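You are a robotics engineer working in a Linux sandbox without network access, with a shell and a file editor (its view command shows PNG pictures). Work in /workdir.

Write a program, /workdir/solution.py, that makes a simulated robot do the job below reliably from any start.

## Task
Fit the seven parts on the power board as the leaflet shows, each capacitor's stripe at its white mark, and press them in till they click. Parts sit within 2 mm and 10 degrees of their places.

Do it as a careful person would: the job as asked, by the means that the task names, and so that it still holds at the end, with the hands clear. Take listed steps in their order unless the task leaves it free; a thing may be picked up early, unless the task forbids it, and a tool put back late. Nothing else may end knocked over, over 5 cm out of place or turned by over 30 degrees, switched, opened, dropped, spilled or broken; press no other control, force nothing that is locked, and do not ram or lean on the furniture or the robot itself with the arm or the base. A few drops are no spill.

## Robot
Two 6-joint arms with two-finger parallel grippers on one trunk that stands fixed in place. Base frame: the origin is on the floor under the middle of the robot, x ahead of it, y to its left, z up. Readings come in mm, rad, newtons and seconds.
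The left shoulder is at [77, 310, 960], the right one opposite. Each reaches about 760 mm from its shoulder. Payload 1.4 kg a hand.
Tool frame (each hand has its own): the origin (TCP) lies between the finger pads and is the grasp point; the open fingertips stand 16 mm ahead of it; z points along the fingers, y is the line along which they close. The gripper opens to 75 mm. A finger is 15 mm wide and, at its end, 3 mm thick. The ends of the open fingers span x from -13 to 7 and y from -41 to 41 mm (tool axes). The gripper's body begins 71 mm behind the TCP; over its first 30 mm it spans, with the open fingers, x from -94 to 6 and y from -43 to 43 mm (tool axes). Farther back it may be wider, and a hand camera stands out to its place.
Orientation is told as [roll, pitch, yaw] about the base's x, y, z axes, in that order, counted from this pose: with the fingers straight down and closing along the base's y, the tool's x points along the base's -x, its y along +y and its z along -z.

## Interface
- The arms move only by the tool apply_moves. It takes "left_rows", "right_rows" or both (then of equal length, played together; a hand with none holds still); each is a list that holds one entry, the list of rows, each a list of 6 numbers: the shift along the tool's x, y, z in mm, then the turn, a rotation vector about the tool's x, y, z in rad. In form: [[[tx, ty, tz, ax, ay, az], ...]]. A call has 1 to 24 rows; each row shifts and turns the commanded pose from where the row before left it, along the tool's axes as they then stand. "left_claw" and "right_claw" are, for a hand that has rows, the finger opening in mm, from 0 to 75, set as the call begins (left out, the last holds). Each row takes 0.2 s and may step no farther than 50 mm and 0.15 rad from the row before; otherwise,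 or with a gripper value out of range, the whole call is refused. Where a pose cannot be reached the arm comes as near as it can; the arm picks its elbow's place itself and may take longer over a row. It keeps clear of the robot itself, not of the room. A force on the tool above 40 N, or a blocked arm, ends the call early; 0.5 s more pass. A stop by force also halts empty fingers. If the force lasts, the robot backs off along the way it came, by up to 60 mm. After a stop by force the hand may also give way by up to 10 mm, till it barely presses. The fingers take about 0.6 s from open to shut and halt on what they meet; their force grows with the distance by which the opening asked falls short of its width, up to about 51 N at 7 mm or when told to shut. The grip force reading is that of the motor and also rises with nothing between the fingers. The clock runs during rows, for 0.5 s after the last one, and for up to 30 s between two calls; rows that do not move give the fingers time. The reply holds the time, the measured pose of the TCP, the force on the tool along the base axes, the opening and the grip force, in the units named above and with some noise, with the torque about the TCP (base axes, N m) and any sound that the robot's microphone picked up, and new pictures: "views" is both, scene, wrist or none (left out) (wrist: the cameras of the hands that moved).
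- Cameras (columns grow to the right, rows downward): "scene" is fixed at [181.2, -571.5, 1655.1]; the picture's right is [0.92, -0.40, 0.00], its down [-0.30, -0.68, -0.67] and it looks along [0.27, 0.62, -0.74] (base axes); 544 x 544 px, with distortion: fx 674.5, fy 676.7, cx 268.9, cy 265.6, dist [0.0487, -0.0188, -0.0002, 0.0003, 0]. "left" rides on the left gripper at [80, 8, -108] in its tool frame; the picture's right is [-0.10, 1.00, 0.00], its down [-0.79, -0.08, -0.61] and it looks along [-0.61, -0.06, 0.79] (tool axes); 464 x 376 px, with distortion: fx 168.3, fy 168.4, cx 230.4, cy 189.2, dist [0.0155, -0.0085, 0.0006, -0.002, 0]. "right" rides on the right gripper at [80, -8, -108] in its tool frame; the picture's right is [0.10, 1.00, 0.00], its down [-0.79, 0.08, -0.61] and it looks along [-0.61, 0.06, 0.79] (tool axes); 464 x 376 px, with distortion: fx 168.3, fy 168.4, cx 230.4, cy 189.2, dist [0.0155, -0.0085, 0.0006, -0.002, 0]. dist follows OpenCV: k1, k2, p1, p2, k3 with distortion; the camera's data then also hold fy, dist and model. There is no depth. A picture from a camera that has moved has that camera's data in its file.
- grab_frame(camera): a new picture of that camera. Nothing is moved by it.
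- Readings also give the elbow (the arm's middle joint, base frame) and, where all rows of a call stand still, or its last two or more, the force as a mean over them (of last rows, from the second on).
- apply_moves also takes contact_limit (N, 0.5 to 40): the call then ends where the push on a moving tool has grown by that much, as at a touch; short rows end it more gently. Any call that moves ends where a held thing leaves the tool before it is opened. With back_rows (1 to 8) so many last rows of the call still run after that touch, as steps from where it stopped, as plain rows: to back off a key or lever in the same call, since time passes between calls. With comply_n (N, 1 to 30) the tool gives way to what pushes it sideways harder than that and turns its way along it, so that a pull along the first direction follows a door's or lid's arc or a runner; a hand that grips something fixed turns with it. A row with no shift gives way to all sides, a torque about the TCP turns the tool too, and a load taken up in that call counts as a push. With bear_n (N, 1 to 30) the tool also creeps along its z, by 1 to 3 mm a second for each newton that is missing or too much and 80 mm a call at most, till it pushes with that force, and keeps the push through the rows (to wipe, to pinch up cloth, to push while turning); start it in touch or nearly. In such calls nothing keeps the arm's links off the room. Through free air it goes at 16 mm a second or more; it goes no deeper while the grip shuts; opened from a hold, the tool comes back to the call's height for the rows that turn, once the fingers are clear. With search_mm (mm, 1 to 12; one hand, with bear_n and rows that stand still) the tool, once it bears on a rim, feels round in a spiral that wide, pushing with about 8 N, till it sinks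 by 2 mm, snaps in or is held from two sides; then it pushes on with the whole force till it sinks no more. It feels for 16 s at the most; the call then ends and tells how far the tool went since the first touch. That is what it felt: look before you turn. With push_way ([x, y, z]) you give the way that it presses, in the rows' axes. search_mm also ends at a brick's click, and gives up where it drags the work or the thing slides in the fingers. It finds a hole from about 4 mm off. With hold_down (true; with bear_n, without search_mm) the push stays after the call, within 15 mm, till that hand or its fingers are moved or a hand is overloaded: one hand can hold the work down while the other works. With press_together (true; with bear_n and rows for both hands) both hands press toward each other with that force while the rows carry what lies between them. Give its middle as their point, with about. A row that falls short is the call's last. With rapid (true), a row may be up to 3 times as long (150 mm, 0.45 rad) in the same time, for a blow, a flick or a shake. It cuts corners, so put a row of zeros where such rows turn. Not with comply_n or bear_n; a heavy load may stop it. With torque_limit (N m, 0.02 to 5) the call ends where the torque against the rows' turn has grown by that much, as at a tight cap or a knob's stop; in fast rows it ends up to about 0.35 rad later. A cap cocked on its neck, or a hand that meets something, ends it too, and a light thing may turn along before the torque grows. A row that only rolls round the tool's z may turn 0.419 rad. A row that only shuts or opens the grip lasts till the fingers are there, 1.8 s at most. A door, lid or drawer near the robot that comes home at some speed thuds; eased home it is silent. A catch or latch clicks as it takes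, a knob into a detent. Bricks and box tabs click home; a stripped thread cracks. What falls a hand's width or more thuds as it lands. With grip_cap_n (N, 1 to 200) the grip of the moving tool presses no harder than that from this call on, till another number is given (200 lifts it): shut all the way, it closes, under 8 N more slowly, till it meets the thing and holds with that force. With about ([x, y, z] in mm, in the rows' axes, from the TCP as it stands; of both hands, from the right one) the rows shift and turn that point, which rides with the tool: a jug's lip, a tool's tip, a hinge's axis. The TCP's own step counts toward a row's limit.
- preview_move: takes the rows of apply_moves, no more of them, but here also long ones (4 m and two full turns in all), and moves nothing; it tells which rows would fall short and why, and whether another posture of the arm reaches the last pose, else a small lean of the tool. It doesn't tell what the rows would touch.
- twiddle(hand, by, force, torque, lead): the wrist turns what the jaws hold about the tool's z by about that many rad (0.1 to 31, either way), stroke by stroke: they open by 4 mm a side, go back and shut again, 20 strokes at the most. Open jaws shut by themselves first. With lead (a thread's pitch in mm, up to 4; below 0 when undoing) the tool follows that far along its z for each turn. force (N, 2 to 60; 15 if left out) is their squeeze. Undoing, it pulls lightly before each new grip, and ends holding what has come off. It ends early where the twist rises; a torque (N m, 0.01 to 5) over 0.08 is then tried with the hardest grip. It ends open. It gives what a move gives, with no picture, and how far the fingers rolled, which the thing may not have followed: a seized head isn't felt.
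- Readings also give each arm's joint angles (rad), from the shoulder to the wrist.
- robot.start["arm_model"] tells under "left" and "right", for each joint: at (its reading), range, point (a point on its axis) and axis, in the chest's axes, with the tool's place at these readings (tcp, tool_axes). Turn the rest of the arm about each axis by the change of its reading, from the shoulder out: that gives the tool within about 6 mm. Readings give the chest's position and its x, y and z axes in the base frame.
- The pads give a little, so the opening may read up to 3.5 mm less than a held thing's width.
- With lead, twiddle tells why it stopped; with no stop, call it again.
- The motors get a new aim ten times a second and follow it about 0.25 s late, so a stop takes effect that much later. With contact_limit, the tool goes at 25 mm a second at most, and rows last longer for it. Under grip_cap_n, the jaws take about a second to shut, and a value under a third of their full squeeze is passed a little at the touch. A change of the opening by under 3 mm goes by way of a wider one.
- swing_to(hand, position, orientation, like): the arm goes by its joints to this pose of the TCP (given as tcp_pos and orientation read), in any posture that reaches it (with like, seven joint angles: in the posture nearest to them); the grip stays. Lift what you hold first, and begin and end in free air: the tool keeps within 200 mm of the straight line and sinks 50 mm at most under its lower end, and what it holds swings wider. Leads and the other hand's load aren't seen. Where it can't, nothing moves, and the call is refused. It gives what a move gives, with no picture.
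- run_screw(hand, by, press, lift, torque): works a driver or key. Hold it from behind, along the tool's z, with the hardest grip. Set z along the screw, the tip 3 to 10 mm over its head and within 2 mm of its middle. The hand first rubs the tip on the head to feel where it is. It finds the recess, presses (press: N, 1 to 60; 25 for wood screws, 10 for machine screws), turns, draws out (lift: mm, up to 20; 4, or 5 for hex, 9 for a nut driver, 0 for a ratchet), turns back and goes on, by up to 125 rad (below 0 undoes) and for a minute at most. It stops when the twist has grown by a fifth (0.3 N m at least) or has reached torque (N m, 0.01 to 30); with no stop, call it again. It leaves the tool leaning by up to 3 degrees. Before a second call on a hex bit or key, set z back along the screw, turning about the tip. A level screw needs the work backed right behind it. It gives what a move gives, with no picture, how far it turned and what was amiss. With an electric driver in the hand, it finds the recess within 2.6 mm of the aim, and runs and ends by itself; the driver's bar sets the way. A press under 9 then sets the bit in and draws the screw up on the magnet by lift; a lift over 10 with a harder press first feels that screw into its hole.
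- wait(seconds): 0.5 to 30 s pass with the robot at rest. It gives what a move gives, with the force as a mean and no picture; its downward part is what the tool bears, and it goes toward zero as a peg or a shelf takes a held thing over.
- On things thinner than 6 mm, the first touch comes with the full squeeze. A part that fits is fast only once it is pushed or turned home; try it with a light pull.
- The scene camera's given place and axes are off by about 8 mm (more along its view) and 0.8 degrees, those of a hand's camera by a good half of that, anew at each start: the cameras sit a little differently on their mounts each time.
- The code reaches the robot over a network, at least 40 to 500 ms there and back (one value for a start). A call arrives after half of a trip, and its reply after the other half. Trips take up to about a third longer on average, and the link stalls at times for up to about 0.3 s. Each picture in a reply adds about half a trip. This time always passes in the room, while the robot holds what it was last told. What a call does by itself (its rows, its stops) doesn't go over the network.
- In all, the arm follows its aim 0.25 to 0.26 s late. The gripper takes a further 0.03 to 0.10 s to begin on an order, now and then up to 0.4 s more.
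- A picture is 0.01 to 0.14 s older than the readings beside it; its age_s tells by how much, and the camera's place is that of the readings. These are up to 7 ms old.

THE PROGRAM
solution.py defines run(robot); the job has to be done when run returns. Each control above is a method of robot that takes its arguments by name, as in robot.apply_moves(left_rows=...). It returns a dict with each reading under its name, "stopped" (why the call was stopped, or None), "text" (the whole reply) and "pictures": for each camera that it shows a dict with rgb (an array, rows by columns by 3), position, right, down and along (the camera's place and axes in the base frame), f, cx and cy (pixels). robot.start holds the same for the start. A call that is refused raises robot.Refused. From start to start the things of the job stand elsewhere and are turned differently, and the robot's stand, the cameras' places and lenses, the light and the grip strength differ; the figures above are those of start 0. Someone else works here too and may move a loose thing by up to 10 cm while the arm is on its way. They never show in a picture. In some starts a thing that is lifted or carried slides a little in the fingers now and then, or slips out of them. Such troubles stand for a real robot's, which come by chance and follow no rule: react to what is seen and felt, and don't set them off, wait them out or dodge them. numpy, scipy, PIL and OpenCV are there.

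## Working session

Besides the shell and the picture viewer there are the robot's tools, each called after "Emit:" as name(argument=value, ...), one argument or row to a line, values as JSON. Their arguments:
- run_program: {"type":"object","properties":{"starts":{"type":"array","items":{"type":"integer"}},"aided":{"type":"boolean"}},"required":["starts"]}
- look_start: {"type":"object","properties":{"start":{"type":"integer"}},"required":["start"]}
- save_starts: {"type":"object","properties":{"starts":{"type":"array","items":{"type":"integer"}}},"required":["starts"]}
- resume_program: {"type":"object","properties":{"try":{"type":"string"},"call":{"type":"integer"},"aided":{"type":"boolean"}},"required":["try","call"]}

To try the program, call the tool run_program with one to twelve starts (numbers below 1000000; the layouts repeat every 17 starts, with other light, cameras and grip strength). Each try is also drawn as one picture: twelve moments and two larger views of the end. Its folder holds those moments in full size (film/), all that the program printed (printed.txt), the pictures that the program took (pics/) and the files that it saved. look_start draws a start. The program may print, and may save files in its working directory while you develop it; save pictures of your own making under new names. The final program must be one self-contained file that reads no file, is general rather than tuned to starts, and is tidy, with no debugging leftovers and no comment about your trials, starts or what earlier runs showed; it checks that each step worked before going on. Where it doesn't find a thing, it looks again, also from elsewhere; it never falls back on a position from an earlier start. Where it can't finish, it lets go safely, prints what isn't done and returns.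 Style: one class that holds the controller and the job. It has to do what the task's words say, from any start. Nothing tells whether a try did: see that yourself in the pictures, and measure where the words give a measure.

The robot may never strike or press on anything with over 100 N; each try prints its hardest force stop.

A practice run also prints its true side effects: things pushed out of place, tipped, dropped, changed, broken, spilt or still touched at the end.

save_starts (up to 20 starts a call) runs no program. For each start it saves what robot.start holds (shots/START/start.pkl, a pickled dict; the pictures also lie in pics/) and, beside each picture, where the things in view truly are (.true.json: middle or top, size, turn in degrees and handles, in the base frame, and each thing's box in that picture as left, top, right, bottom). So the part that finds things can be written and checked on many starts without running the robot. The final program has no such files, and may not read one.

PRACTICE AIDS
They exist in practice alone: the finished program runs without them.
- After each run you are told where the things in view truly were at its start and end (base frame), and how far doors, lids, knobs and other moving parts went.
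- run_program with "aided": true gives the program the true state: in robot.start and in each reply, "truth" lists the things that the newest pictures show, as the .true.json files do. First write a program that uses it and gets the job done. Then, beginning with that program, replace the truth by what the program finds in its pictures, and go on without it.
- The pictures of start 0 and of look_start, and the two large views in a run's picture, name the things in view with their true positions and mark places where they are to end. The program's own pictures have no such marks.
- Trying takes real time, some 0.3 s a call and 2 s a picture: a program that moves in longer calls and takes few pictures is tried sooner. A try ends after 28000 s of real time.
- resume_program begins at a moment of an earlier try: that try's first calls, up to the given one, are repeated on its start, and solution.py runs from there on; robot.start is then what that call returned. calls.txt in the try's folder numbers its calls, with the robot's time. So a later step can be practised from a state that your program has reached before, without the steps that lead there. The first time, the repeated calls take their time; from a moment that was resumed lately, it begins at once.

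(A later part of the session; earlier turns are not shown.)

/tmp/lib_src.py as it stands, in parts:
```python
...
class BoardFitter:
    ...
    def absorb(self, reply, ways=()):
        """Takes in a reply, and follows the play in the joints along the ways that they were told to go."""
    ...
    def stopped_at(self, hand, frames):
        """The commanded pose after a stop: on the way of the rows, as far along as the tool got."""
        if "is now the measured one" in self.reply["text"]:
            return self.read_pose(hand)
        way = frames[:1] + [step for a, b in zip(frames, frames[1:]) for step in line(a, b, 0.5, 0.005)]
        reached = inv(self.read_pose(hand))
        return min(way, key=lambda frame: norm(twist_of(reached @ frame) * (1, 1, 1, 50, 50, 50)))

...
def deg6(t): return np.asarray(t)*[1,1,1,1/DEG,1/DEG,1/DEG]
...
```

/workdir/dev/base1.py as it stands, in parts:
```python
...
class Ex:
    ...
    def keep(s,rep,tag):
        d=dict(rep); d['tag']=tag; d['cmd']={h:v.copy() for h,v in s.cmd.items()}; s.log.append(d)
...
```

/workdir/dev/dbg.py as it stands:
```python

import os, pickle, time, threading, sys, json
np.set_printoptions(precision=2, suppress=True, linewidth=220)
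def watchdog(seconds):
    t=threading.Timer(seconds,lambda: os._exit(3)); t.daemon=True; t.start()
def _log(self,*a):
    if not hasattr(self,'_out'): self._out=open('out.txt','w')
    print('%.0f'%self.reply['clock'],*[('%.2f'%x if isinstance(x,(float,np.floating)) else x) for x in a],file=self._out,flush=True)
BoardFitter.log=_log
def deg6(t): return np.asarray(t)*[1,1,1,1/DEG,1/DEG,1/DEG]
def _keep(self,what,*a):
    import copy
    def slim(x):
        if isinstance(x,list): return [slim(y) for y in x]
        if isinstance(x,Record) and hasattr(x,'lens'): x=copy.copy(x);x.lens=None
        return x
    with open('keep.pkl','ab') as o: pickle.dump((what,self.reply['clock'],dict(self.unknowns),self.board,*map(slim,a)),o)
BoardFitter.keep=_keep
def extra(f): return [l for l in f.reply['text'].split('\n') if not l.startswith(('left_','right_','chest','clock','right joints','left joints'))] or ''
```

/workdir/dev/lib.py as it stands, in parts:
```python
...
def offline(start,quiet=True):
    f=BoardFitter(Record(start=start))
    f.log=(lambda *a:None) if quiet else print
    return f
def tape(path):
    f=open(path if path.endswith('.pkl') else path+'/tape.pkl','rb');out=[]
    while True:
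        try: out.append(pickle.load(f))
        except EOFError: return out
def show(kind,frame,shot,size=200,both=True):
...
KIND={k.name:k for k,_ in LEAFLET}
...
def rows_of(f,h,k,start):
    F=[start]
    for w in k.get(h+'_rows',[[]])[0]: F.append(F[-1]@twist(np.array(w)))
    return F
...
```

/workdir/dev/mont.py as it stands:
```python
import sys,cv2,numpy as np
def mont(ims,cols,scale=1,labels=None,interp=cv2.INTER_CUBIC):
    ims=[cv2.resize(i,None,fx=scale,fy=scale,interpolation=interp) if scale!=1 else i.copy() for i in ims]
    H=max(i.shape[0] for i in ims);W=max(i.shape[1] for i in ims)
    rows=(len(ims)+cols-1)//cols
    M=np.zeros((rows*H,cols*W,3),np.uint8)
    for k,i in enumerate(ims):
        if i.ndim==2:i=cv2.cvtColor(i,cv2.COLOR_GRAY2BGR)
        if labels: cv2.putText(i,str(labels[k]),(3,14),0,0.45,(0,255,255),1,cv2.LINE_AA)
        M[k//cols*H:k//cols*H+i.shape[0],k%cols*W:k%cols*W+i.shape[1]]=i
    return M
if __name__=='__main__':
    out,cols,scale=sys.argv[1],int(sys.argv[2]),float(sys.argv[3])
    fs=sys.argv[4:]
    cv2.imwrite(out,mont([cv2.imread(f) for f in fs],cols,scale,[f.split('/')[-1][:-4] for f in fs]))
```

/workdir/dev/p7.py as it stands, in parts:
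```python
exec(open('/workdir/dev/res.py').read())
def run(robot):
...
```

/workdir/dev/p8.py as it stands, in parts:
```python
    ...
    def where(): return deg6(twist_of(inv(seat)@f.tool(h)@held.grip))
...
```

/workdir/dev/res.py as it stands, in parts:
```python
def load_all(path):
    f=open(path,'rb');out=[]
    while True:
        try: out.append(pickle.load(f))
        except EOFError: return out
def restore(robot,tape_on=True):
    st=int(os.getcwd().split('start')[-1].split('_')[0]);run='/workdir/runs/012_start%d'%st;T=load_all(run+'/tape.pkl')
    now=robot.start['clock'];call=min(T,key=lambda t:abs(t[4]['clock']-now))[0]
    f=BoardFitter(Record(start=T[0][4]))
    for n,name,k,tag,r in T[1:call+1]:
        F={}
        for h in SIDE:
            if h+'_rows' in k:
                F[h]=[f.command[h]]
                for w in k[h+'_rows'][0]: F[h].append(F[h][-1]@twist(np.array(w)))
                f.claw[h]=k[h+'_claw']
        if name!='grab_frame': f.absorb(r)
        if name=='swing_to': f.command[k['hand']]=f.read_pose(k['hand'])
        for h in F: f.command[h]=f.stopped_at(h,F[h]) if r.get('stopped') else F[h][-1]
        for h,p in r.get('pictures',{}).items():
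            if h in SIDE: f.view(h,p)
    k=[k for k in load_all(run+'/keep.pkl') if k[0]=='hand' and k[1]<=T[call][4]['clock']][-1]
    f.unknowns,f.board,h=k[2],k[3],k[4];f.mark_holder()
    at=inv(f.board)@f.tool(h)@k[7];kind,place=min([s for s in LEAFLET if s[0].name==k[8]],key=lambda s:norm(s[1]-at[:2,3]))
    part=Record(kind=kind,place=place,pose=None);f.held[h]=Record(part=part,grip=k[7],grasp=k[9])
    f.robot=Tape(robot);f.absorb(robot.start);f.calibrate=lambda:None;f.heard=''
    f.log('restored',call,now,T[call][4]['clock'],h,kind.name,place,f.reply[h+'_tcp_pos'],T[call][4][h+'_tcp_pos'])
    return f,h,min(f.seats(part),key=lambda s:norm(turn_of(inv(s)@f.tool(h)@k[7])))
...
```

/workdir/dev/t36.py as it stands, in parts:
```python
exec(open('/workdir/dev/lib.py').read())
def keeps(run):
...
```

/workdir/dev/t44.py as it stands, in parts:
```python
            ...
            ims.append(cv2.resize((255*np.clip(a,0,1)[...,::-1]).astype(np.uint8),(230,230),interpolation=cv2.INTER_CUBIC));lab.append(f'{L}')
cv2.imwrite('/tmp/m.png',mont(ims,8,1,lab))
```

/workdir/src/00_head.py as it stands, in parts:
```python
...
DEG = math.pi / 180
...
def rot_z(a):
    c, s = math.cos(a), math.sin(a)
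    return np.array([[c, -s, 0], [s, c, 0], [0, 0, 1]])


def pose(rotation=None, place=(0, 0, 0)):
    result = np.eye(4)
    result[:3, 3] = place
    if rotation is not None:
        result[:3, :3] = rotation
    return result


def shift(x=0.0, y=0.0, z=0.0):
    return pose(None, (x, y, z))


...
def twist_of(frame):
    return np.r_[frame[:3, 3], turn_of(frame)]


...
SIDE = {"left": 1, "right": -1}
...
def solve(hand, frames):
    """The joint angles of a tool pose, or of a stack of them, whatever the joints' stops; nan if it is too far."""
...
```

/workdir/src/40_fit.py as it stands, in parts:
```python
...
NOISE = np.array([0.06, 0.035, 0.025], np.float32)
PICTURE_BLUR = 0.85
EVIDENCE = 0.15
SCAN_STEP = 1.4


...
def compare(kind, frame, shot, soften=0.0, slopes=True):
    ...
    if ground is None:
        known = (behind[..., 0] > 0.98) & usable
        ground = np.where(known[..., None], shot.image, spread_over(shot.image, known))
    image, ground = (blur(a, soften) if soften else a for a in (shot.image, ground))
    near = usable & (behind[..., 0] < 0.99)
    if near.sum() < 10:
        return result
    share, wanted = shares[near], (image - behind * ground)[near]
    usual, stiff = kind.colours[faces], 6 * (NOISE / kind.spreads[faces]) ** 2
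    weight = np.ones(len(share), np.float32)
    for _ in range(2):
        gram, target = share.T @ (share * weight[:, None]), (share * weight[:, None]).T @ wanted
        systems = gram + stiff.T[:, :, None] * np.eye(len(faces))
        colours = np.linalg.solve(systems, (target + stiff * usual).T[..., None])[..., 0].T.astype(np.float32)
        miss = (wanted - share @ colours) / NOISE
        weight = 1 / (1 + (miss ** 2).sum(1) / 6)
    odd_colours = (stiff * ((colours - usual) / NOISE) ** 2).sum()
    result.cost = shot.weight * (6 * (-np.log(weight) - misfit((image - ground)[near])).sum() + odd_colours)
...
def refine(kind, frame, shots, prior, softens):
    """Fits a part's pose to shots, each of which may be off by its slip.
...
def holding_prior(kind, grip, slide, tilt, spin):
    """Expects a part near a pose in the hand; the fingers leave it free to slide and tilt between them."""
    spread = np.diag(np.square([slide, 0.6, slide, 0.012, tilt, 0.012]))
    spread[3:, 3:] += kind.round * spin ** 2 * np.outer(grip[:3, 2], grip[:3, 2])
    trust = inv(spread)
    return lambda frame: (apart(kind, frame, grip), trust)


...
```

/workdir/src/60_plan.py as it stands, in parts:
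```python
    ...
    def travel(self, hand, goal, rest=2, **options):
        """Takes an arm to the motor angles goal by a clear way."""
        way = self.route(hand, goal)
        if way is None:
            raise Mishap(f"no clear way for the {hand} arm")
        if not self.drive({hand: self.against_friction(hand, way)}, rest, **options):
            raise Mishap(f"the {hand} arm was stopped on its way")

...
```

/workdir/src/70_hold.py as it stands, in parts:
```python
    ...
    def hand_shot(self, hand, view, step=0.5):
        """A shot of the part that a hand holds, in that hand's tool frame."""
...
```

```bash
cd /workdir; for s in 1700 1701 1703 1704 1705 1707 1708 1710 1711 1706; do echo $s; grep -B1 -A2 relaxed runs/014_start$s/out.txt | cut -c1-170; done; grep -h "relook" runs/014*/out.txt | awk '{print $3,$4,$5,$6}' | sed 's/seat.*//' | sort | uniq -c;  grep -h CYCLE runs/014*/out.txt | grep -o "heard.*" | sort | uniq -c
```

```text
1700
390 skip 4
392 relaxed [-1.71 -5.96 10.74  0.5   1.   -0.25] [-1.4  1.5  0.6] 
393 opened [-2.93 -7.81 -1.87 -0.32  1.51 -0.27] [ 1.2 -1.7  1.8] 
393 !!! the left hand can't reach its aim
1701
540 CYCLE 2 1 1 [ 0.41 -0.97  0.89] [ 0.12  1.15 -1.91  0.14  0.38 -0.4 ] [2.23 2.06 5.6 ] heard: snap 
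541 relaxed [ 0.12  0.86  0.35 -0.14  0.71 -0.61] [-1.5  2.1 -0.5] heard: pop
542 opened [ 0.34  1.15 -2.86 -0.24  0.73 -0.56] [ 0.5 -0.6  0.1] heard: pop
542 !!! the left hand can't reach its aim
1703
525 CYCLE 1 1 1 [-0. -0.  0.] [-0.69  0.89 -0.41  0.36 -0.03  0.79] [-0.8  -0.89  3.4 ] heard: snap 
526 relaxed [-1.58  1.93  0.98  0.64 -0.03  0.92] [ 0.7 -1.3  3.3] 
528 opened [-2.12  2.01 -0.32  0.8   0.02  0.83] [-0.7 -1.4  1.5] 
529 lifted 
1704
570 CYCLE 1 0 0 [ 0.87 -0.22  1.94] [ 2.11  1.72 -0.74 -0.03 -0.18  1.88] [ 0.31 -2.82 12.9 ]  
571 relaxed [ 2.29  2.56  0.57 -0.31 -0.24  1.76] [0.1 0.8 3.5] 
573 opened [ 2.88  2.12 -0.21 -0.34 -0.35  1.74] [0.5 0.1 0.8] 
574 lifted 
1705
548 CYCLE 6 1 1 [-0.43  0.85 -2.11] [ 1.23 -0.62 -2.59 -0.1   0.45 -2.  ] [-1.83 -1.87  3.9 ] heard: snap 
549 relaxed [ 1.26 -0.02 -1.62  0.1   0.59 -1.96] [-0.5  1.8  1.4] 
551 opened [ 3.51 -0.95 -1.53 -0.05  0.58 -1.95] [0.2 0.3 0.9] 
552 lifted 
1707
502 CYCLE 4 1 1 [-0.  0. -0.] [-0.88 -1.71  1.15 -0.63  0.38  0.17] [-1.69 -1.28  8.6 ] heard: snap 
503 relaxed [-0.67 -1.47  2.14 -0.68  0.28  0.28] [-1.2  2.   1.8] 
505 opened [-0.62 -1.5   2.06 -0.58  0.37  0.25] [-0.8 -0.2  1. ] 
506 lifted 
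1708
520 CYCLE 1 1 1 [ 0.27 -0.57  0.54] [-2.37  0.13 -4.03 -0.19  0.5  -0.19] [-1.58 -0.01  7.01] heard: snap 
521 relaxed [-2.16  0.01 -3.13 -0.18  0.49 -0.34] [-0.1 -1.1  1.5] 
522 opened [-1.96  0.19 -3.32 -0.13  0.38 -0.35] [-0.8 -0.4  0.3] 
524 lifted 
1710
534 CYCLE 6 1 1 [ 0.28  0.27 -0.43] [-0.42  0.18 -1.27  0.38 -0.09 -0.05] [ 0.36 -2.02  4.8 ] heard: snap 
535 relaxed [-0.13  0.33 -0.55  0.5  -0.1  -0.03] [0.4 0.9 2.7] 
537 opened [-0.37  0.43 -1.04  0.51  0.   -0.  ] [ 0.5  0.3 -0.3] 
538 lifted 
1711
534 CYCLE 4 1 1 [-1.33  0.34  1.  ] [-0.33 -1.   -1.6  -0.74 -0.1   1.44] [ 1.4  -0.37  4.2 ] heard: snap 
536 relaxed [-0.65 -0.41 -0.24 -0.68 -0.01  1.56] [0.6 1.1 3.7] 
537 opened [-0.44 -0.76 -0.43 -0.73 -0.02  1.58] [ 0.1 -0.4  1.2] 
539 lifted 
1706
622 CYCLE 6 0 0 [ 0.52 -2.4   5.45] [ 0.55 -5.98 -0.07 -0.27 -0.19  5.45] [ 1.41  0.39 15.01]  
623 relaxed [ 0.79 -6.45  0.82  0.13 -0.3   5.45] [1.4 0.  4.5] 
625 opened [ 0.63 -6.21  1.29  0.24 -0.29  5.43] [-0.8  0.2  0.8] 
628 lifted 
     51 
    172 heard: pop 
    179 heard: snap 
```

```bash
cd /workdir; cat > dev/t46.py <<'E'
exec(open('/workdir/dev/lib.py').read())
for run in sorted(glob.glob('/workdir/runs/014*')):
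    T=tape(run);f=offline(T[0][4]);D={h:[] for h in SIDE}
    t_end=[float(l.split()[0]) for l in open(run+'/out.txt') if ' tool ' in l or '!!!' in l][0]
    for n,name,k,tag,r in T[1:]:
        if r['clock']>t_end+1: break
        F={h:rows_of(f,h,k,f.command[h]) for h in SIDE if h+'_rows' in k};q0=dict(f.joints)
        f.absorb(r)
        for h in F:
            f.command[h]=f.stopped_at(h,F[h]) if r.get('stopped') else F[h][-1]
            Q=np.array([solve(h,x) for x in F[h]])
            if len(Q)<4 or abs(Q[-1]-Q[-2]).max()>1e-4 or r.get('stopped'): continue
            i=np.flatnonzero(abs(np.diff(Q,axis=0)).max(1)>1e-4)
            if len(i)<3: continue
            d=np.diff(Q,axis=0)[i[-3:]];s=np.where((d>.006).all(0),1,np.where((d<-.006).all(0),-1,0))
            D[h].append((s,Q[-1]-f.joints[h]))
    for h in SIDE:
        s,e=np.array(D[h]).swapaxes(0,1);e*=1e3
        up=[e[s[:,j]>0,j] for j in range(6)];dn=[e[s[:,j]<0,j] for j in range(6)]
        m=lambda a:np.array([np.median(x) if len(x) else np.nan for x in a])
        print(run[-4:],h[0],len(s),'offset',np.round((m(up)+m(dn))/2),'friction',np.round((m(up)-m(dn))/2),'sd',np.round([np.std(np.r_[a-np.mean(a),b-np.mean(b)]) for a,b in zip(up,dn)]))
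E
OMP_NUM_THREADS=1 timeout 300 python3 dev/t46.py 2>/dev/null; grep -v sight runs/014_start1709/out.txt | grep -i "large" | cut -c1-200
```

```text
1700 l 21 offset [-0. -5.  4.  1. -1. -1.] friction [ 4. 13.  8.  4. 10.  6.] sd [ 4.  5.  8. 10.  4.  4.]
1700 r 9 offset [ 1. -3.  7. -4. -0. -2.] friction [ 3. 14.  5. 14.  6. 12.] sd [ 2.  6. 15.  8.  4.  3.]
1701 l 20 offset [ 3. -3. -0.  1. -3. -1.] friction [ 4. 14. 10. 10.  7.  8.] sd [2. 4. 7. 8. 4. 4.]
1701 r 9 offset [-1. -1.  2. -2.  1.  2.] friction [ 2. 14. 10. 11.  8.  4.] sd [3. 2. 4. 6. 2. 3.]
1703 l 21 offset [ 2. -1. -2.  1. -2. -0.] friction [ 4. 14. 10.  6.  6.  7.] sd [3. 5. 5. 5. 3. 3.]
1703 r 9 offset [-1.  2. -7.  3.  1.  0.] friction [ 4. 13.  7. 13.  9.  5.] sd [1. 6. 9. 5. 2. 3.]
1704 l 9 offset [ 1. -1. -1.  1. -3. -3.] friction [ 5. 14.  9.  6.  6. 10.] sd [1. 1. 1. 4. 3. 2.]
1704 r 21 offset [-0.  3. -6.  2.  2.  2.] friction [ 5. 14.  8.  7.  8.  7.] sd [2. 4. 8. 6. 3. 3.]
1705 l 17 offset [ 0. -4.  0. -2. -1. -0.] friction [ 2. 12.  9.  9. 11.  8.] sd [3. 5. 9. 6. 3. 3.]
1705 r 14 offset [ 1. -1. -4.  1. -0. -1.] friction [ 5. 14. 16.  5. 10.  9.] sd [2. 5. 5. 6. 3. 2.]
1706 l 22 offset [-0.  3. -3. -3.  0.  0.] friction [ 3. 13. 10. 11.  8.  9.] sd [3. 5. 7. 8. 3. 4.]
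1706 r 12 offset [ -2. -20. -24. -38.  -8.   8.] friction [ 3. 25. 15. 22. 11. 19.] sd [ 3. 17. 30. 37. 20. 12.]
1707 l 20 offset [-0. -2.  2. -4. -1. -0.] friction [ 3. 11. 10.  6. 10. 10.] sd [2. 3. 4. 5. 3. 3.]
1707 r 9 offset [ 1. -1.  2.  0. -1.  1.] friction [ 3. 17. 12. 10.  9.  8.] sd [1. 5. 7. 4. 3. 3.]
1708 l 9 offset [-1. -2. -2.  3.  1.  1.] friction [ 4. 15.  7.  8. 11.  7.] sd [2. 5. 7. 5. 2. 2.]
1708 r 19 offset [-1. -1.  2. -1.  0. -0.] friction [ 4. 12.  8.  7. 10.  8.] sd [2. 4. 6. 5. 2. 3.]
1709 l 8 offset [ 0. -2. -4. 21. -2.  1.] friction [ 3. 14.  4. 26.  9.  8.] sd [ 2. 12. 23.  8.  3.  3.]
1709 r 18 offset [-1. -1. -3. -0.  0.  0.] friction [ 5. 15. 10.  9.  9.  7.] sd [3. 3. 5. 5. 3. 4.]
1710 l 10 offset [ 0.  3. -4.  4. -0. -2.] friction [ 8. 13. 13. 15.  8.  5.] sd [2. 5. 7. 6. 4. 5.]
1710 r 23 offset [ 2. -1. -4.  1. -0. -1.] friction [ 3. 15. 10.  8.  9.  6.] sd [3. 5. 7. 4. 3. 5.]
1711 l 10 offset [ 1.  1.  0. -2. -3.  1.] friction [ 4. 13.  9.  9.  8.  9.] sd [1. 3. 3. 4. 3. 3.]
1711 r 21 offset [-1. -1. -3.  2.  1.  3.] friction [ 3. 17. 12.  7. 10.  9.] sd [2. 4. 9. 6. 3. 2.]
1715 l 20 offset [ 1. -0. -4. -0. -1. -1.] friction [ 2. 14.  9.  3.  8.  6.] sd [1. 5. 9. 7. 3. 2.]
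1715 r 10 offset [ 0. -4.  4. -3.  1.  1.] friction [ 4. 15.  7.  6.  9.  6.] sd [ 1.  8. 15.  8.  2.  1.]
126 large capacitor [-3.27 -0.29 -0.13] 0 154.00 [ -1.8    0.78 154.54] [-4031, -3737, -3624]
126 ===== large capacitor (np.float64(3.1969173047236756), 'right')
140 confirm large capacitor [ 0.98 -2.23 -0.57  0.23  0.39 -0.12] miss 0.07 0.05 1213 -5638.78
152 in hand large capacitor [ 0.6   0.35 -1.86 21.85  1.5  36.49] sd [0.49 0.23 0.72 0.81 0.95 1.28] miss 0.10 1474 -1310.34 []
```

```bash
cd /workdir; cat > dev/t47.py <<'E'
exec(open('/workdir/dev/lib.py').read());exec(open('/workdir/dev/res.py').read())
run='/workdir/runs/'+sys.argv[1];T=tape(run);f=offline(T[0][4]);K=[k for k in load_all(run+'/keep.pkl') if k[0]=='hand'];ims=[];ims2=[]
for k in K[:int(sys.argv[2])]:
    _,t,f.unknowns,f.board,h,views,g0,g1,name,grasp=k;kind=KIND[name]
    for v in views: v.lens=f.lens[v.hand]
    f.held[h]=Record(part=Record(kind=kind),grip=K[0][7],grasp=grasp);s=f.hand_shot(h,views[0]);a,b=show(kind,g1,s,190)
    cv2.putText(a,'%d'%t,(2,12),0,.45,(0,255,255));ims.append(np.vstack([a,b]))
n=7;ims+=[ims[0]*0]*(-len(ims)%n)
cv2.imwrite('/tmp/m.png',np.vstack([np.hstack(ims[i:i+n]) for i in range(0,len(ims),n)]))
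E
OMP_NUM_THREADS=1 timeout 300 python3 dev/t47.py 014_start1704 14
```

```text
(no output)
```

View /tmp/m.png

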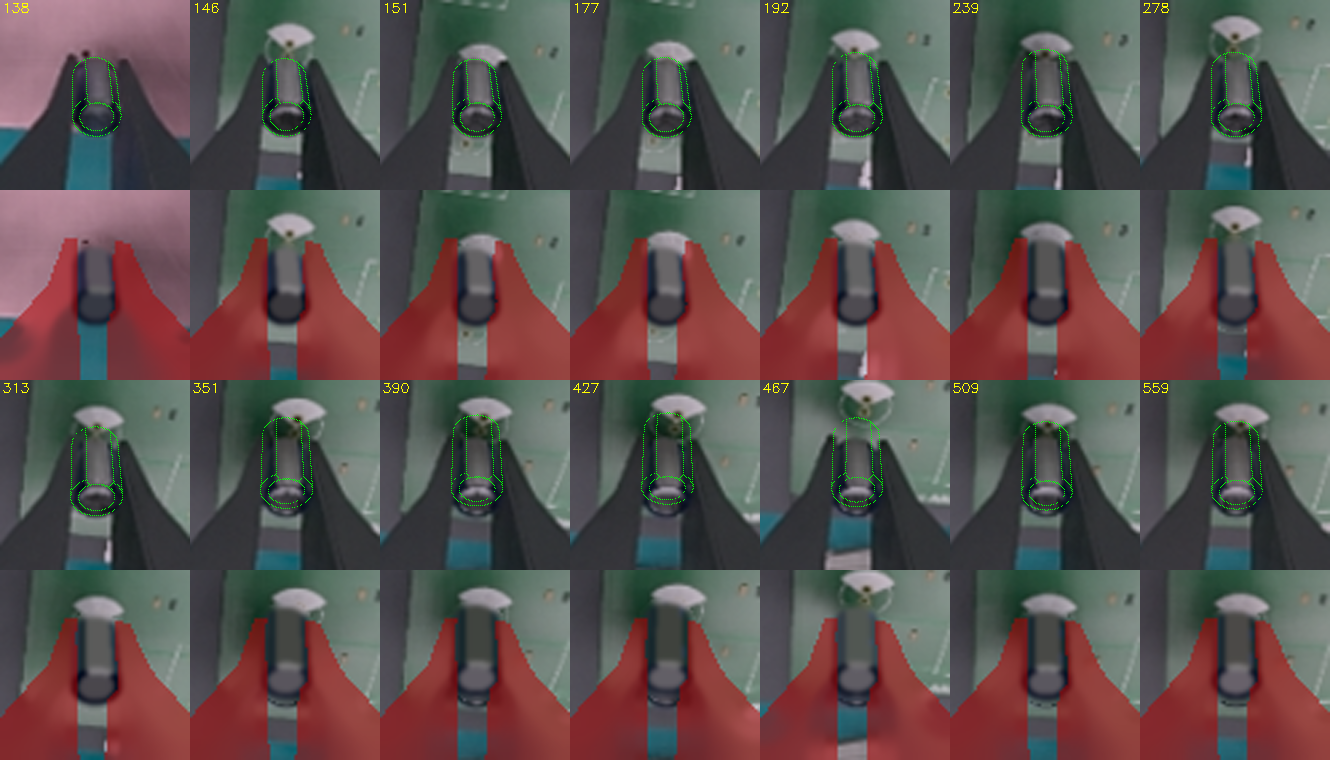

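```bash
cd /workdir; for s in 1709:1 1711:13 1707:14; do OMP_NUM_THREADS=1 timeout 300 python3 dev/t47.py 014_start${s%:*} ${s#*:}; cp /tmp/m.png /tmp/m${s%:*}.png; done; python3 -c "
import cv2,numpy as np
a,b,c=[cv2.imread('/tmp/m%d.png'%s) for s in (1709,1711,1707)];b[380:760,-190:]=a[:,:190]
cv2.imwrite('/tmp/m.png',np.vstack([b[:190],b[380:570],c[:190],c[380:570]]))"; grep "in hand" runs/014_start1711/out.txt runs/014_start1707/out.txt -h | cut -c1-90 | awk 'NR<14 || (NR>20 && NR<36)'
```

```text
166 in hand small capacitor [-0.43 -0.53 -0.13  0.64  2.65  3.28] sd [1.01 0.23 1.35 1.12 
174 in hand small capacitor [-0.34  0.15  0.41 -0.34 -1.39 -1.76] sd [0.99 0.35 1.41 1.34 
211 in hand small capacitor [-0.37  0.09 -0.49  0.17 -0.97  0.28] sd [1.01 0.41 1.41 1.38 
231 in hand small capacitor [  0.28  -0.15  -1.93 -16.98   1.84 -59.64] sd [1.02 0.44 1.43
271 in hand small capacitor [ 0.88  0.11  1.35 17.9  -2.82 61.57] sd [0.95 0.36 1.31 1.22 
280 in hand small capacitor [-0.17  0.13 -1.6  14.82  0.18 56.33] sd [1.01 0.43 1.43 1.44 
319 in hand small capacitor [ -0.24  -0.44   0.95 -15.64   2.06 -54.  ] sd [0.94 0.24 1.34
328 in hand small capacitor [ 0.02 -0.13 -1.07 -0.87  1.09 -2.53] sd [1.01 0.43 1.43 1.51 
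361 in hand small capacitor [-0.02  0.19  1.05 -0.52 -0.83 -1.49] sd [1.   0.38 1.41 1.45 
381 in hand small capacitor [-0.2   0.06  0.5  -0.65  0.68 -1.9 ] sd [1.01 0.36 1.41 1.4  
388 in hand small capacitor [-0.42  0.01  0.47 -0.19 -0.16 -0.55] sd [1.01 0.36 1.4  1.41 
416 in hand small capacitor [-0.19  0.01 -0.72 -0.28  1.26 -1.02] sd [1.02 0.4  1.41 1.53 
432 in hand small capacitor [-0.06 -0.03 -0.32 -0.09  1.72 -0.21] sd [1.03 0.41 1.41 1.65 
162 in hand transformer [ 0.17 -0.01 -0.18  0.28  0.6  -0.05] sd [0.46 0.17 0.66 0.54 1.28
173 in hand transformer [ 0.18  0.01 -0.23  0.25  0.8   0.09] sd [0.46 0.17 0.68 0.55 1.32
179 in hand transformer [ 1.94  0.38 -4.65  0.1  -8.04  0.05] sd [0.44 0.16 0.62 0.52 0.92
217 in hand transformer [-1.28 -0.17  3.48  0.28  5.79  0.04] sd [0.41 0.16 0.63 0.53 1.22
239 in hand transformer [-0.54 -0.15  0.97  0.09  1.48  0.12] sd [0.45 0.17 0.67 0.54 1.3 
262 in hand transformer [ 0.06  0.02 -0.32  0.32 -1.59 -0.18] sd [0.47 0.17 0.75 0.54 1.32
272 in hand transformer [-0.15 -0.03  0.59 -0.08  1.36  0.23] sd [0.45 0.17 0.66 0.54 1.28
284 in hand transformer [-0.06 -0.05 -0.01 -0.04  0.26  0.28] sd [0.46 0.17 0.68 0.55 1.32
288 in hand transformer [ 0.66  0.05 -1.6  -0.35 -2.64  0.67] sd [0.43 0.16 0.63 0.53 1.08
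325 in hand transformer [-0.67 -0.01  1.82  0.13  2.75 -0.27] sd [0.45 0.17 0.64 0.54 1.25
350 in hand transformer [ 0.06 -0.09 -0.25  0.16 -0.65  0.02] sd [0.47 0.17 0.73 0.54 1.35
383 in hand transformer [ 0.07  0.12  0.16 -0.01  1.15  0.08] sd [0.45 0.17 0.66 0.54 1.31
391 in hand transformer [ 1.46  0.17 -3.75  0.09 -6.72 -0.01] sd [0.43 0.16 0.62 0.52 0.97
428 in hand transformer [-1.01 -0.13  3.02 -0.02  5.45 -0.01] sd [0.44 0.16 0.62 0.53 1.22
464 in hand transformer [-0.57 -0.07  0.82  0.    1.07  0.01] sd [0.45 0.17 0.67 0.54 1.31
```

View /tmp/m.png

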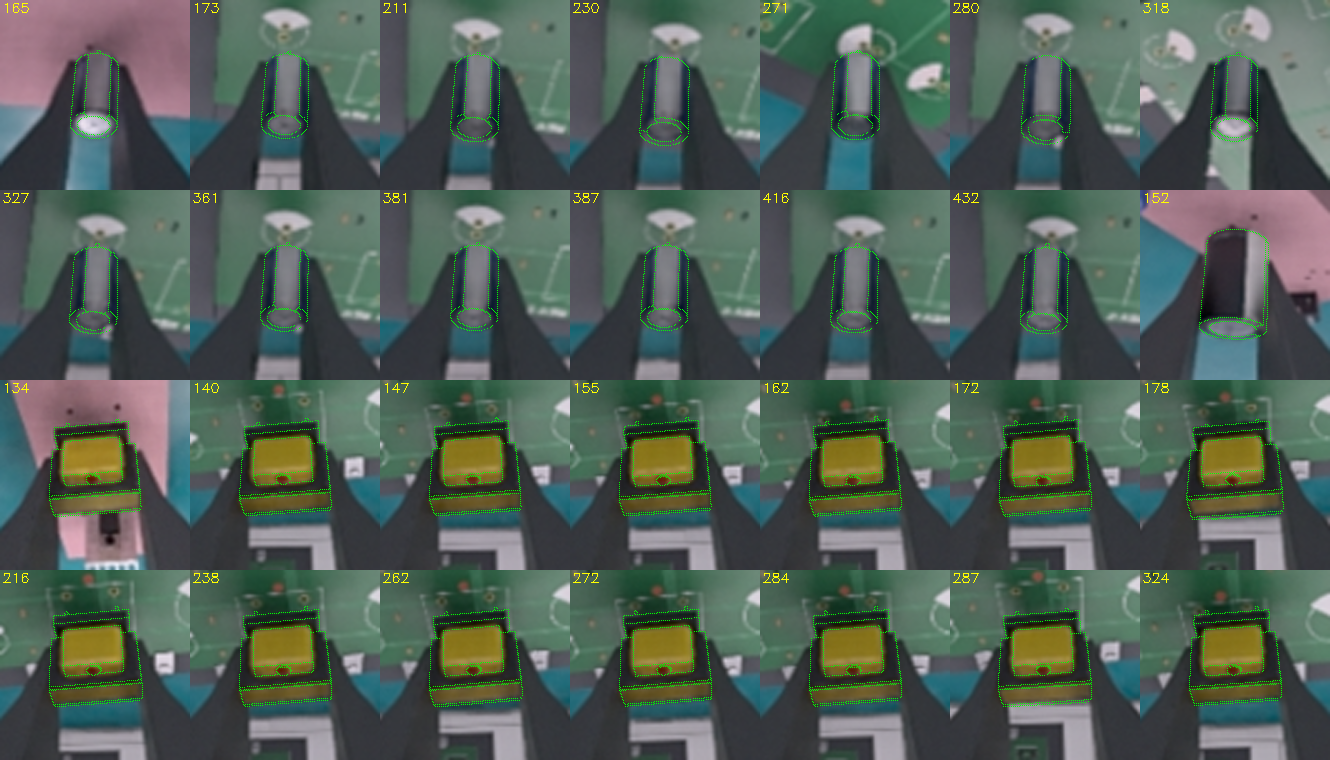

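```bash
cd /workdir; python3 - <<'E'
exec(open('/workdir/dev/lib.py').read())
import re
for run in ['014_start1700','012_start16','012_start26','012_start3','012_start33']:
    T=tape('/workdir/runs/'+run)
    for n,name,k,tag,r in T[1:]:
        if r.get('stopped'):
            print(run,n,r['clock'],name,{a:(b if 'rows' not in a else len(b[0])) for a,b in k.items()},r['stopped'],[ (r[h+'_tcp_pos'],r[h+'_ft_force'],r[h+'_joint angles']) for h in SIDE if h+'_rows' in k])
E
grep -v sight runs/014_start1700/out.txt | awk '$1>335' | head -12 | cut -c1-330
```

```text
014_start1700 99 388.4 apply_moves {'left_rows': 15, 'left_claw': 0.0} stopped in row 7 (left hand): the force on the tool passed its limit at 40 N (the readings are from after the stop); the commanded pose is now the measured one [([501.3, -14.3, 825.9], [1.3, -0.6, 0.2], [0.611, 1.281, 0.0, 0.393, 1.25, 1.707, 0.663])]
012_start16 92 320.1 apply_moves {'bear_n': 20, 'search_mm': 4, 'push_way': [0.32998036524212304, -0.010518433021808821, 0.9439291928537024], 'right_rows': 4, 'right_claw': 0.0} stopped in row 4 (right hand): it sank and bears again, or is held from two sides; the commanded pose is now the measured one [([558.2, -89.8, 812.3], [1.0, 1.0, -2.5], [0.394, 1.051, 0.0, 0.911, 0.824, 1.55, -0.021])]
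012_start16 124 420.8 apply_moves {'bear_n': 12, 'search_mm': 3, 'push_way': [0.29916578663639437, -0.011751390273930712, 0.9541287842492004], 'right_rows': 4, 'right_claw': 0.0} stopped in row 4 (right hand): it sank and bears again, or is held from two sides; the commanded pose is now the measured one [([533.6, -88.9, 814.0], [1.8, 0.5, -0.4], [0.421, 0.918, 0.0, 1.157, 0.703, 1.641, 0.262])]
012_start26 54 194.9 apply_moves {'bear_n': 25, 'search_mm': 3, 'push_way': [0.5075608777546267, 0.022191312482205627, 0.8613300766972373], 'left_rows': 4, 'left_claw': 0.0} stopped in row 4 (left hand): it sank and bears again, or is held from two sides; the commanded pose is now the measured one [([501.6, -8.1, 816.0], [1.5, -1.0, -2.8], [0.531, 1.005, 0.0, 1.004, 0.831, 1.108, -0.946])]
012_start26 91 289.6 apply_moves {'bear_n': 20, 'search_mm': 4, 'push_way': [0.2966166136824581, -0.03257374813295856, 0.9544409543916916], 'right_rows': 4, 'right_claw': 0.0} stopped in row 4 (right hand): it sank and bears again, or is held from two sides; the commanded pose is now the measured one [([555.2, -94.4, 814.4], [0.7, 0.6, -1.7], [0.379, 1.073, 0.0, 0.855, 0.894, 1.506, -0.075])]
012_start26 104 328.0 apply_moves {'right_rows': 3, 'right_claw': 21.0} stopped in row 2 (right hand): the force on the tool passed its limit at 40 N (the readings are from after the stop); the commanded pose is now the measured one [([558.5, -93.9, 810.1], [-0.1, 0.3, 0.9], [0.375, 1.007, 0.0, 1.014, 0.737, 1.487, -0.12])]
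012_start26 177 546.1 apply_moves {'right_rows': 24, 'right_claw': 36.0} stopped in row 24 (right hand): the force on the tool passed its limit at 40 N (the readings are from after the stop); the commanded pose is now the measured one [([441.4, -195.9, 793.2], [-0.9, 0.2, 2.2], [0.372, 0.672, 0.0, 1.691, 0.827, 2.072, 1.714])]
012_start33 177 583.0 apply_moves {'right_rows': 6, 'right_claw': 36.0} stopped in row 6 (right hand): the force on the tool passed its limit at 40 N (the readings are from after the stop); the commanded pose is now the measured one [([448.5, -267.3, 794.2], [0.5, 0.2, 2.7], [0.225, 0.616, 0.0, 1.803, 0.709, 2.155, 1.656])]
 [-1.   -0.   -0.  ]
 [ 0.    0.26 -0.97]
 [ 0.   -5.26 24.48]] 156.18
337 CYCLE 5 0 0 [ 0.  0. -0.] [ 2.11  2.41  2.48 -0.06 -0.45  0.25] [1.68 3.26 7.4 ]  
342 CYCLE 6 0 0 [-0.13 -0.26  0.43] [ 2.31 -0.05  1.06 -0.35 -0.45  0.1 ] [-1.28 -2.97  7.3 ]  
345 CYCLE 0 0 0 [ 0.11  0.78 -0.01] [ 1.59  1.67  1.76  0.13 -0.25 -0.19] [-1.94 -1.65  6.6 ]  
350 CYCLE 1 1 1 [-0.94  0.45  0.47] [ 0.87 -0.59 -3.06 -0.79 -0.07 -1.61] [-2.34 -1.54  3.9 ] heard: snap 
352 in hand transformer [-0.65 -0.05  0.46 -0.26 -0.42 -0.05] sd [0.31 0.14 0.48 0.47 0.77 0.43] miss 0.10 1948 -2686.67 []
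352 relook heard: pop seat moved [ 2.63  2.29  0.19 -0.11 -0.02 -0.08] open 29.30
352 skip 2
356 CYCLE 3 0 0 [ 1.19 -2.4  -3.58] [ 0.73 -3.85  1.12 -0.83  0.21 -3.87] [-2.19 -3.66  5.79]  
362 CYCLE 4 0 0 [-0.    0.95 -1.39] [-0.56 -2.89  2.54 -0.96  0.53 -1.68] [-0.81 -0.59  7.4 ]  
```

```bash
cd /workdir; python3 - <<'E'
exec(open('/workdir/dev/lib.py').read())
for run,N in [('012_start26',177),('012_start33',177),('012_start26',104)]:
    T=tape('/workdir/runs/'+run)
    for n,name,k,tag,r in T[N-2:N+2]:
        print(run,n,r['clock'],name,{a:(b if 'rows' not in a else len(b[0])) for a,b in k.items() if name!='swing_to'},r['right_tcp_pos'],r['right_ft_force'],r['right_moment'],r['right_joint angles'],r['right_grip_width'])
        if n==N: print(np.array(k['right_rows'][0])[-6:])
E
grep -A8 "===== large" runs/012_start26/out.txt runs/012_start33/out.txt -h | cut -c1-200
```

```text
012_start26 175 534.3 apply_moves {'left_rows': 5, 'left_claw': 38.0, 'views': 'wrist'} [623.1, -106.6, 786.3] [0.7, -2.6, 0.5] [-0.04, 0.04, 0.08] [0.099, 1.168, 0.0, 1.538, -0.726, 0.899, 1.328] 20.6
012_start26 176 539.4 apply_moves {'left_rows': 15, 'left_claw': 38.0} [623.1, -106.5, 786.2] [1.0, -4.4, 1.6] [-0.04, 0.04, 0.15] [0.099, 1.168, 0.0, 1.538, -0.726, 0.899, 1.328] 20.4
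012_start26 177 546.1 apply_moves {'right_rows': 24, 'right_claw': 36.0} [441.4, -195.9, 793.2] [-0.9, 0.2, 2.2] [0.01, 0.08, 0.05] [0.372, 0.672, 0.0, 1.691, 0.827, 2.072, 1.714] 35.6
[[15.05  1.29 37.75  0.03 -0.   -0.02]
 [10.19  1.49 23.78  0.    0.   -0.  ]
 [ 9.76 -0.69 23.63  0.    0.   -0.  ]
 [ 9.28 -2.83 23.29  0.    0.   -0.  ]
 [ 8.75 -4.91 22.75  0.    0.   -0.  ]
 [ 0.    0.    0.    0.    0.    0.  ]]
012_start33 175 579.1 apply_moves {'right_rows': 7, 'right_claw': 36.0} [445.5, -239.9, 811.1] [-1.2, 3.8, 9.7] [0.04, -0.18, 0.0] [0.267, 0.585, 0.0, 1.763, 0.791, 2.084, 1.667] 36.4
012_start33 176 580.9 apply_moves {'right_rows': 6, 'right_claw': 36.0} [445.4, -240.6, 810.4] [-2.6, 4.7, 13.9] [0.04, -0.2, 0.1] [0.265, 0.583, 0.0, 1.768, 0.784, 2.087, 1.665] 36.3
012_start33 177 583.0 apply_moves {'right_rows': 6, 'right_claw': 36.0} [448.5, -267.3, 794.2] [0.5, 0.2, 2.7] [0.0, 0.09, 0.02] [0.225, 0.616, 0.0, 1.803, 0.709, 2.155, 1.656] 36.7
[[ 3.77 -1.95 -4.6   0.01  0.02  0.01]
 [-3.25  2.37 -2.74 -0.01 -0.   -0.  ]
 [-0.44 -4.32 12.98  0.01 -0.01 -0.01]
 [-1.02 -0.22  6.21 -0.   -0.01  0.  ]
 [-1.01 -0.35  6.18 -0.   -0.01  0.  ]
 [ 0.   -0.   -0.    0.    0.    0.  ]]
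012_start33 178 585.2 apply_moves {'right_rows': 8, 'right_claw': 36.0} [440.4, -257.5, 792.6] [-2.4, 3.3, 11.0] [0.05, -0.17, 0.03] [0.236, 0.611, 0.0, 1.81, 0.728, 2.11, 1.646] 36.5
012_start26 102 325.4 apply_moves {'right_rows': 6, 'right_claw': 0.0, 'views': 'wrist'} [556.5, -95.2, 810.9] [-7.5, -1.9, 13.7] [0.02, -0.27, 0.02] [0.377, 1.08, 0.0, 0.855, 0.887, 1.497, -0.103] 11.7
012_start26 103 327.2 apply_moves {'right_rows': 3, 'right_claw': 0.0} [556.0, -95.4, 810.6] [-4.4, -0.8, 19.5] [-0.22, 0.17, -0.01] [0.375, 1.002, 0.0, 1.018, 0.749, 1.489, -0.117] 11.7
012_start26 104 328.0 apply_moves {'right_rows': 3, 'right_claw': 21.0} [558.5, -93.9, 810.1] [-0.1, 0.3, 0.9] [-0.01, -0.01, 0.02] [0.375, 1.007, 0.0, 1.014, 0.737, 1.487, -0.12] 20.8
[[-0. -0. -0.  0.  0.  0.]
 [-0. -0. -0.  0.  0.  0.]
 [-0. -0. -0.  0.  0.  0.]]
012_start26 105 329.6 apply_moves {'right_rows': 5, 'right_claw': 21.0, 'views': 'wrist'} [555.5, -95.3, 846.8] [-0.7, 0.0, -0.7] [0.04, -0.01, -0.02] [0.375, 0.974, 0.0, 0.925, 0.871, 1.487, -0.12] 21.6
534 ===== large capacitor (np.float64(3.287954524211936), 'right') 1.36
534 grasp [[ 0.61 -0.61 -0.5 ]
 [-0.71 -0.71  0.  ]
 [-0.35  0.35 -0.87]
 [ 1.75 -1.75 26.78]] 69.95
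546 !!! the right arm was stopped on its way
546 cpu 58.63
--
566 ===== large capacitor (np.float64(3.0925719417665656), 'right') 1.34
566 grasp [[ 0.   -0.87 -0.5 ]
 [-1.    0.    0.  ]
 [ 0.    0.5  -0.87]
 [ 0.   -5.07 25.28]] 75.62
577 confirm large capacitor [ 2.94 -4.59 -6.76 -0.5  -0.91 -4.74] miss 0.19 0.49 1192 2466.08
579   approach right [-0.43  6.6   8.57  0.88  0.55  0.62] [-10.  13.  23. -39. -17.  -2.] [-24.  26.  29. -69. -20.  28.] [-1.2  3.8  9.7]
581   approach right [-0.53  5.9   7.86  0.67  0.42  0.63] [-10.  13.  18. -34. -13.  -2.] [-24.  26.  29. -69. -20.  28.] [-2.6  4.7 13.9]
583   approach right [  1.69 -13.27   1.02  -3.04  -0.74  -0.79] [12. -2. -5.  6. 55.  4.] [-24.  28.  26. -68. -20.  28.] [0.5 0.2 2.7]
```

```bash
cd /workdir; python3 - <<'E'
p='/workdir/src/40_fit.py';s=open(p).read()
s=s.replace("    usual, stiff = kind.colours[faces], 6 * (NOISE / kind.spreads[faces]) ** 2\n","    usual, stiff = kind.colours[faces], (6 + COLOUR_HOLD * share.sum(0)[:, None]) * (NOISE / kind.spreads[faces]) ** 2\n")
s=s.replace("EVIDENCE = 0.15\n","EVIDENCE = 0.15\nCOLOUR_HOLD = 0.0\n")
open(p,'w').write(s)
E
cat > dev/t48.py <<'E'
exec(open('/workdir/dev/lib.py').read());exec(open('/workdir/dev/res.py').read())
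np.set_printoptions(precision=1);COLOUR_HOLD=float(sys.argv[1]);g=np.random.default_rng(0)
for run in sorted(glob.glob('/workdir/runs/014*')):
    T=tape(run);f=offline(T[0][4]);K=[k for k in load_all(run+'/keep.pkl') if k[0]=='hand'][:12];R=[];A=[];B=[];SP=[];del T
    for k in K:
        _,t,f.unknowns,f.board,h,views,g0,g1,name,grasp=k;kind=KIND[name];a=K[0][6]
        for v in views: v.lens=f.lens[v.hand]
        f.held[h]=Record(part=Record(kind=kind),grip=a,grasp=grasp);s=[f.hand_shot(h,views[0])]
        t=refine(kind,a,s,holding_prior(kind,a,.8,.015,.15),(1,.5,0,0));l=refine(kind,t.pose,s,holding_prior(kind,a,4,.12,.15),(2,1,.5,0,0))
        R.append(deg6(twist_of(inv(a)@t.pose@shift(z=-4)@shift(z=4))));A.append((t.cost-l.cost)/t.area)
        if k is K[0]: a0=t.pose
        d=g.normal(size=2);d*=3/norm(d);b=shift(d[0],0,d[1])@a0
        t2=refine(kind,b,s,holding_prior(kind,b,.8,.015,.15),(1,.5,0,0));l2=refine(kind,t2.pose,s,holding_prior(kind,b,4,.12,.15),(2,1,.5,0,0));B.append((t2.cost-l2.cost)/t.area)
        if kind.round: SP.append(min(refine(kind,a@pose(rot_z(z*DEG)),s,holding_prior(kind,a@pose(rot_z(z*DEG)),.8,.015,.4),(1,.5,0,0)).cost for z in (-60,60))-t.cost)
    R=np.array(R);print(run[-4:],name[:9],'first',R[0],'mean',R.mean(0),'sd',R.std(0),'| gain false',np.sort(np.array(A)*100)[[len(A)//2,-1]],'slid',np.sort(np.array(B)*100)[[0,len(A)//2]],np.array(SP).round() if SP else '',t.area,flush=True)
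E
(OMP_NUM_THREADS=1 timeout 500 python3 dev/t48.py 0 > /tmp/a.txt & sleep 1; OMP_NUM_THREADS=1 timeout 500 python3 dev/t48.py 0.25 > /tmp/b.txt; wait); cat /tmp/a.txt; echo; cat /tmp/b.txt
```

```text
1700 transform first [ 0.2 -1.  -0.1 -1.2  0.  -0.7] mean [ 0.2 -0.3  0.8  0.2 -0.3 -0.4] sd [0.1 0.4 0.4 0.7 0.2 0.1] | gain false [0.4 1.1] slid [-0.3  1.1]  1951
1701 heat sink first [ 0.2 -0.5 -0.4  0.1  0.3 -0.1] mean [ 0.1  0.3 -0.1  0.6  0.3 -0.1] sd [0.1 0.4 0.3 0.3 0.1 0.1] | gain false [0.6 2.8] slid [-1.7  1.2]  1138
1703 heat sink first [-0.1 -0.3  0.3  0.2  0.2  0.2] mean [ 0.2 -0.   0.2  0.3 -0.1  0.1] sd [0.1 0.2 0.1 0.1 0.1 0.1] | gain false [0.2 1.7] slid [0.2 0.9]  894
1704 small cap first [-0.3 -0.3 -0.2  0.1 -0.1 -2.4] mean [-0.2 -0.1 -0.   0.  -0.1 -2.7] sd [0.1 0.2 0.2 0.3 0.1 0.8] | gain false [ 7.2 24.1] slid [-3.5  2.1] [20. 48. 16. 25. 40. 41. 25. 43. 48.  5.  9.  6.] 419
1705 large cap first [ 1.3 -1.3  1.6 -0.9 -2.2 -1.9] mean [ 0.3  0.2  0.8  0.8  0.2 -8. ] sd [0.3 0.8 0.8 0.5 0.7 3.6] | gain false [1.1 1.4] slid [-0.3  1.6] [192. 113.  96. 107.  62.  64.  72.  70.  74.  72.  62.  76.] 1820
1706 ring chok first [-0.  -0.7  0.1  0.   0.1  0.1] mean [-0.6 -0.2 -0.3 -0.2  0.1  0.1] sd [0.2 0.2 0.2 0.1 0.  0. ] | gain false [0.8 1.1] slid [-0.2  2.3]  451
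1707 transform first [ 0.4 -0.   1.   0.  -0.3 -0.3] mean [ 0.2 -0.6  1.1 -0.7 -0.3 -0.2] sd [0.1 0.3 0.3 0.4 0.2 0.1] | gain false [ 0.9 11.1] slid [0.4 1.3]  1659
1708 barrel ja first [ 0.  -0.4  0.2 -0.   0.3 -0.1] mean [-0.3 -0.2  0.3  0.   0.2 -0.1] sd [0.1 0.1 0.1 0.  0.1 0. ] | gain false [0.4 3.2] slid [0.1 1.8]  476
1709 large cap first [ 0.3 -0.6  0.9 -0.4 -0.5 -0.2] mean [ 0.3 -0.6  0.9 -0.4 -0.5 -0.2] sd [0. 0. 0. 0. 0. 0.] | gain false [1.2 1.2] slid [-0.1 -0.1] [2.] 1448
1710 barrel ja first [-0.7  0.   0.3  0.  -0.2  0. ] mean [-0.6  0.4  0.4 -0.   0.1  0. ] sd [0.2 0.1 0.1 0.  0.1 0. ] | gain false [0.2 7.2] slid [-0.2  1.3]  411
1711 small cap first [ 0.5  0.2  0.5 -0.4  0.3 -2.5] mean [ 0.2  0.6  0.6 -0.1  0.1  0.3] sd [0.1 0.2 0.2 0.2 0.1 2.1] | gain false [0.4 3.7] slid [-0.4  2. ] [10. 22. 22. 10. 39. 16.  6. 10. 25. 29. 30. 21.] 454
1715 ring chok first [-0.4 -0.2  0.4  0.1  0.1 -0.1] mean [-0.1 -0.4  0.1  0.   0.  -0.1] sd [0.2 0.2 0.2 0.1 0.1 0. ] | gain false [0.1 0.6] slid [-1.2  0.6]  537

1700 transform first [ 0.2 -1.1  0.  -1.3  0.  -0.7] mean [ 0.2 -0.5  0.9  0.2 -0.3 -0.4] sd [0.1 0.4 0.4 0.8 0.2 0.1] | gain false [0.4 1.1] slid [-0.1  0.8]  1955
1701 heat sink first [ 0.2 -0.5 -0.3  0.1  0.3 -0.1] mean [ 0.1  0.2  0.   0.5  0.4 -0.1] sd [0.1 0.4 0.3 0.3 0.1 0.1] | gain false [0.7 2.6] slid [-1.4  1.3]  1138
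1703 heat sink first [-0.1 -0.2  0.3  0.2  0.2  0.2] mean [ 0.2 -0.   0.2  0.3 -0.1  0.1] sd [0.1 0.2 0.1 0.1 0.1 0.1] | gain false [0.2 1.6] slid [0.2 3. ]  896
1704 small cap first [-0.3 -0.3 -0.2  0.1 -0.1 -2.6] mean [-0.2  0.   0.1 -0.  -0.1 -3.3] sd [0.1 0.4 0.3 0.4 0.  0.9] | gain false [ 4.8 16. ] slid [-7.  2.] [21. 58. 31. 40. 38. 45. 36. 53. 47.  7. 18. 24.] 422
1705 large cap first [ 1.4 -1.1  1.5 -0.5 -2.2 -1.8] mean [ 0.3  0.3  0.8  0.8  0.2 -8.2] sd [0.3 0.8 0.8 0.4 0.7 3.8] | gain false [1.  1.5] slid [-1.8  1.4] [792. 308. 275. 313. 329. 350. 343. 341. 333. 326. 332. 349.] 1816
1706 ring chok first [-0.1 -0.7  0.1 -0.   0.   0.1] mean [-0.7 -0.1 -0.4 -0.2 -0.   0.1] sd [0.2 0.2 0.2 0.1 0.  0. ] | gain false [0.1 1.8] slid [-2.4  1.4]  451
1707 transform first [ 0.3 -0.2  1.1 -0.  -0.3 -0.3] mean [ 0.2 -0.8  1.1 -0.9 -0.3 -0.2] sd [0.1 0.3 0.3 0.4 0.2 0.1] | gain false [ 1.  10.3] slid [0.5 1.3]  1663
1708 barrel ja first [ 0.1 -0.4  0.2 -0.   0.3 -0.1] mean [-0.3 -0.2  0.3  0.   0.2 -0.1] sd [0.2 0.1 0.1 0.  0.1 0. ] | gain false [0.4 4. ] slid [0.5 2.2]  479
1709 large cap first [ 0.3 -0.6  0.8 -0.4 -0.5 -0.7] mean [ 0.3 -0.6  0.8 -0.4 -0.5 -0.7] sd [0. 0. 0. 0. 0. 0.] | gain false [0.6 0.6] slid [-0.5 -0.5] [105.] 1449
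1710 barrel ja first [-0.7  0.   0.4  0.  -0.2  0. ] mean [-0.6  0.4  0.4 -0.   0.1  0. ] sd [0.2 0.1 0.1 0.  0.1 0. ] | gain false [ 0.2 10.7] slid [-0.3  1.3]  411
1711 small cap first [ 0.5  0.3  0.5 -0.4  0.2 -2.9] mean [ 0.2  0.6  0.6 -0.1  0.   0. ] sd [0.1 0.1 0.2 0.2 0.1 2.2] | gain false [0.5 2.9] slid [-0.5  1.9] [16. 47. 50. 35. 74. 40. 23. 36. 49. 51. 53. 43.] 454
1715 ring chok first [-0.4 -0.2  0.3  0.1  0.1 -0.1] mean [-0.1 -0.4 -0.   0.   0.1 -0.1] sd [0.2 0.2 0.2 0.1 0.  0. ] | gain false [0.3 0.9] slid [-0.8  0.9]  540
```

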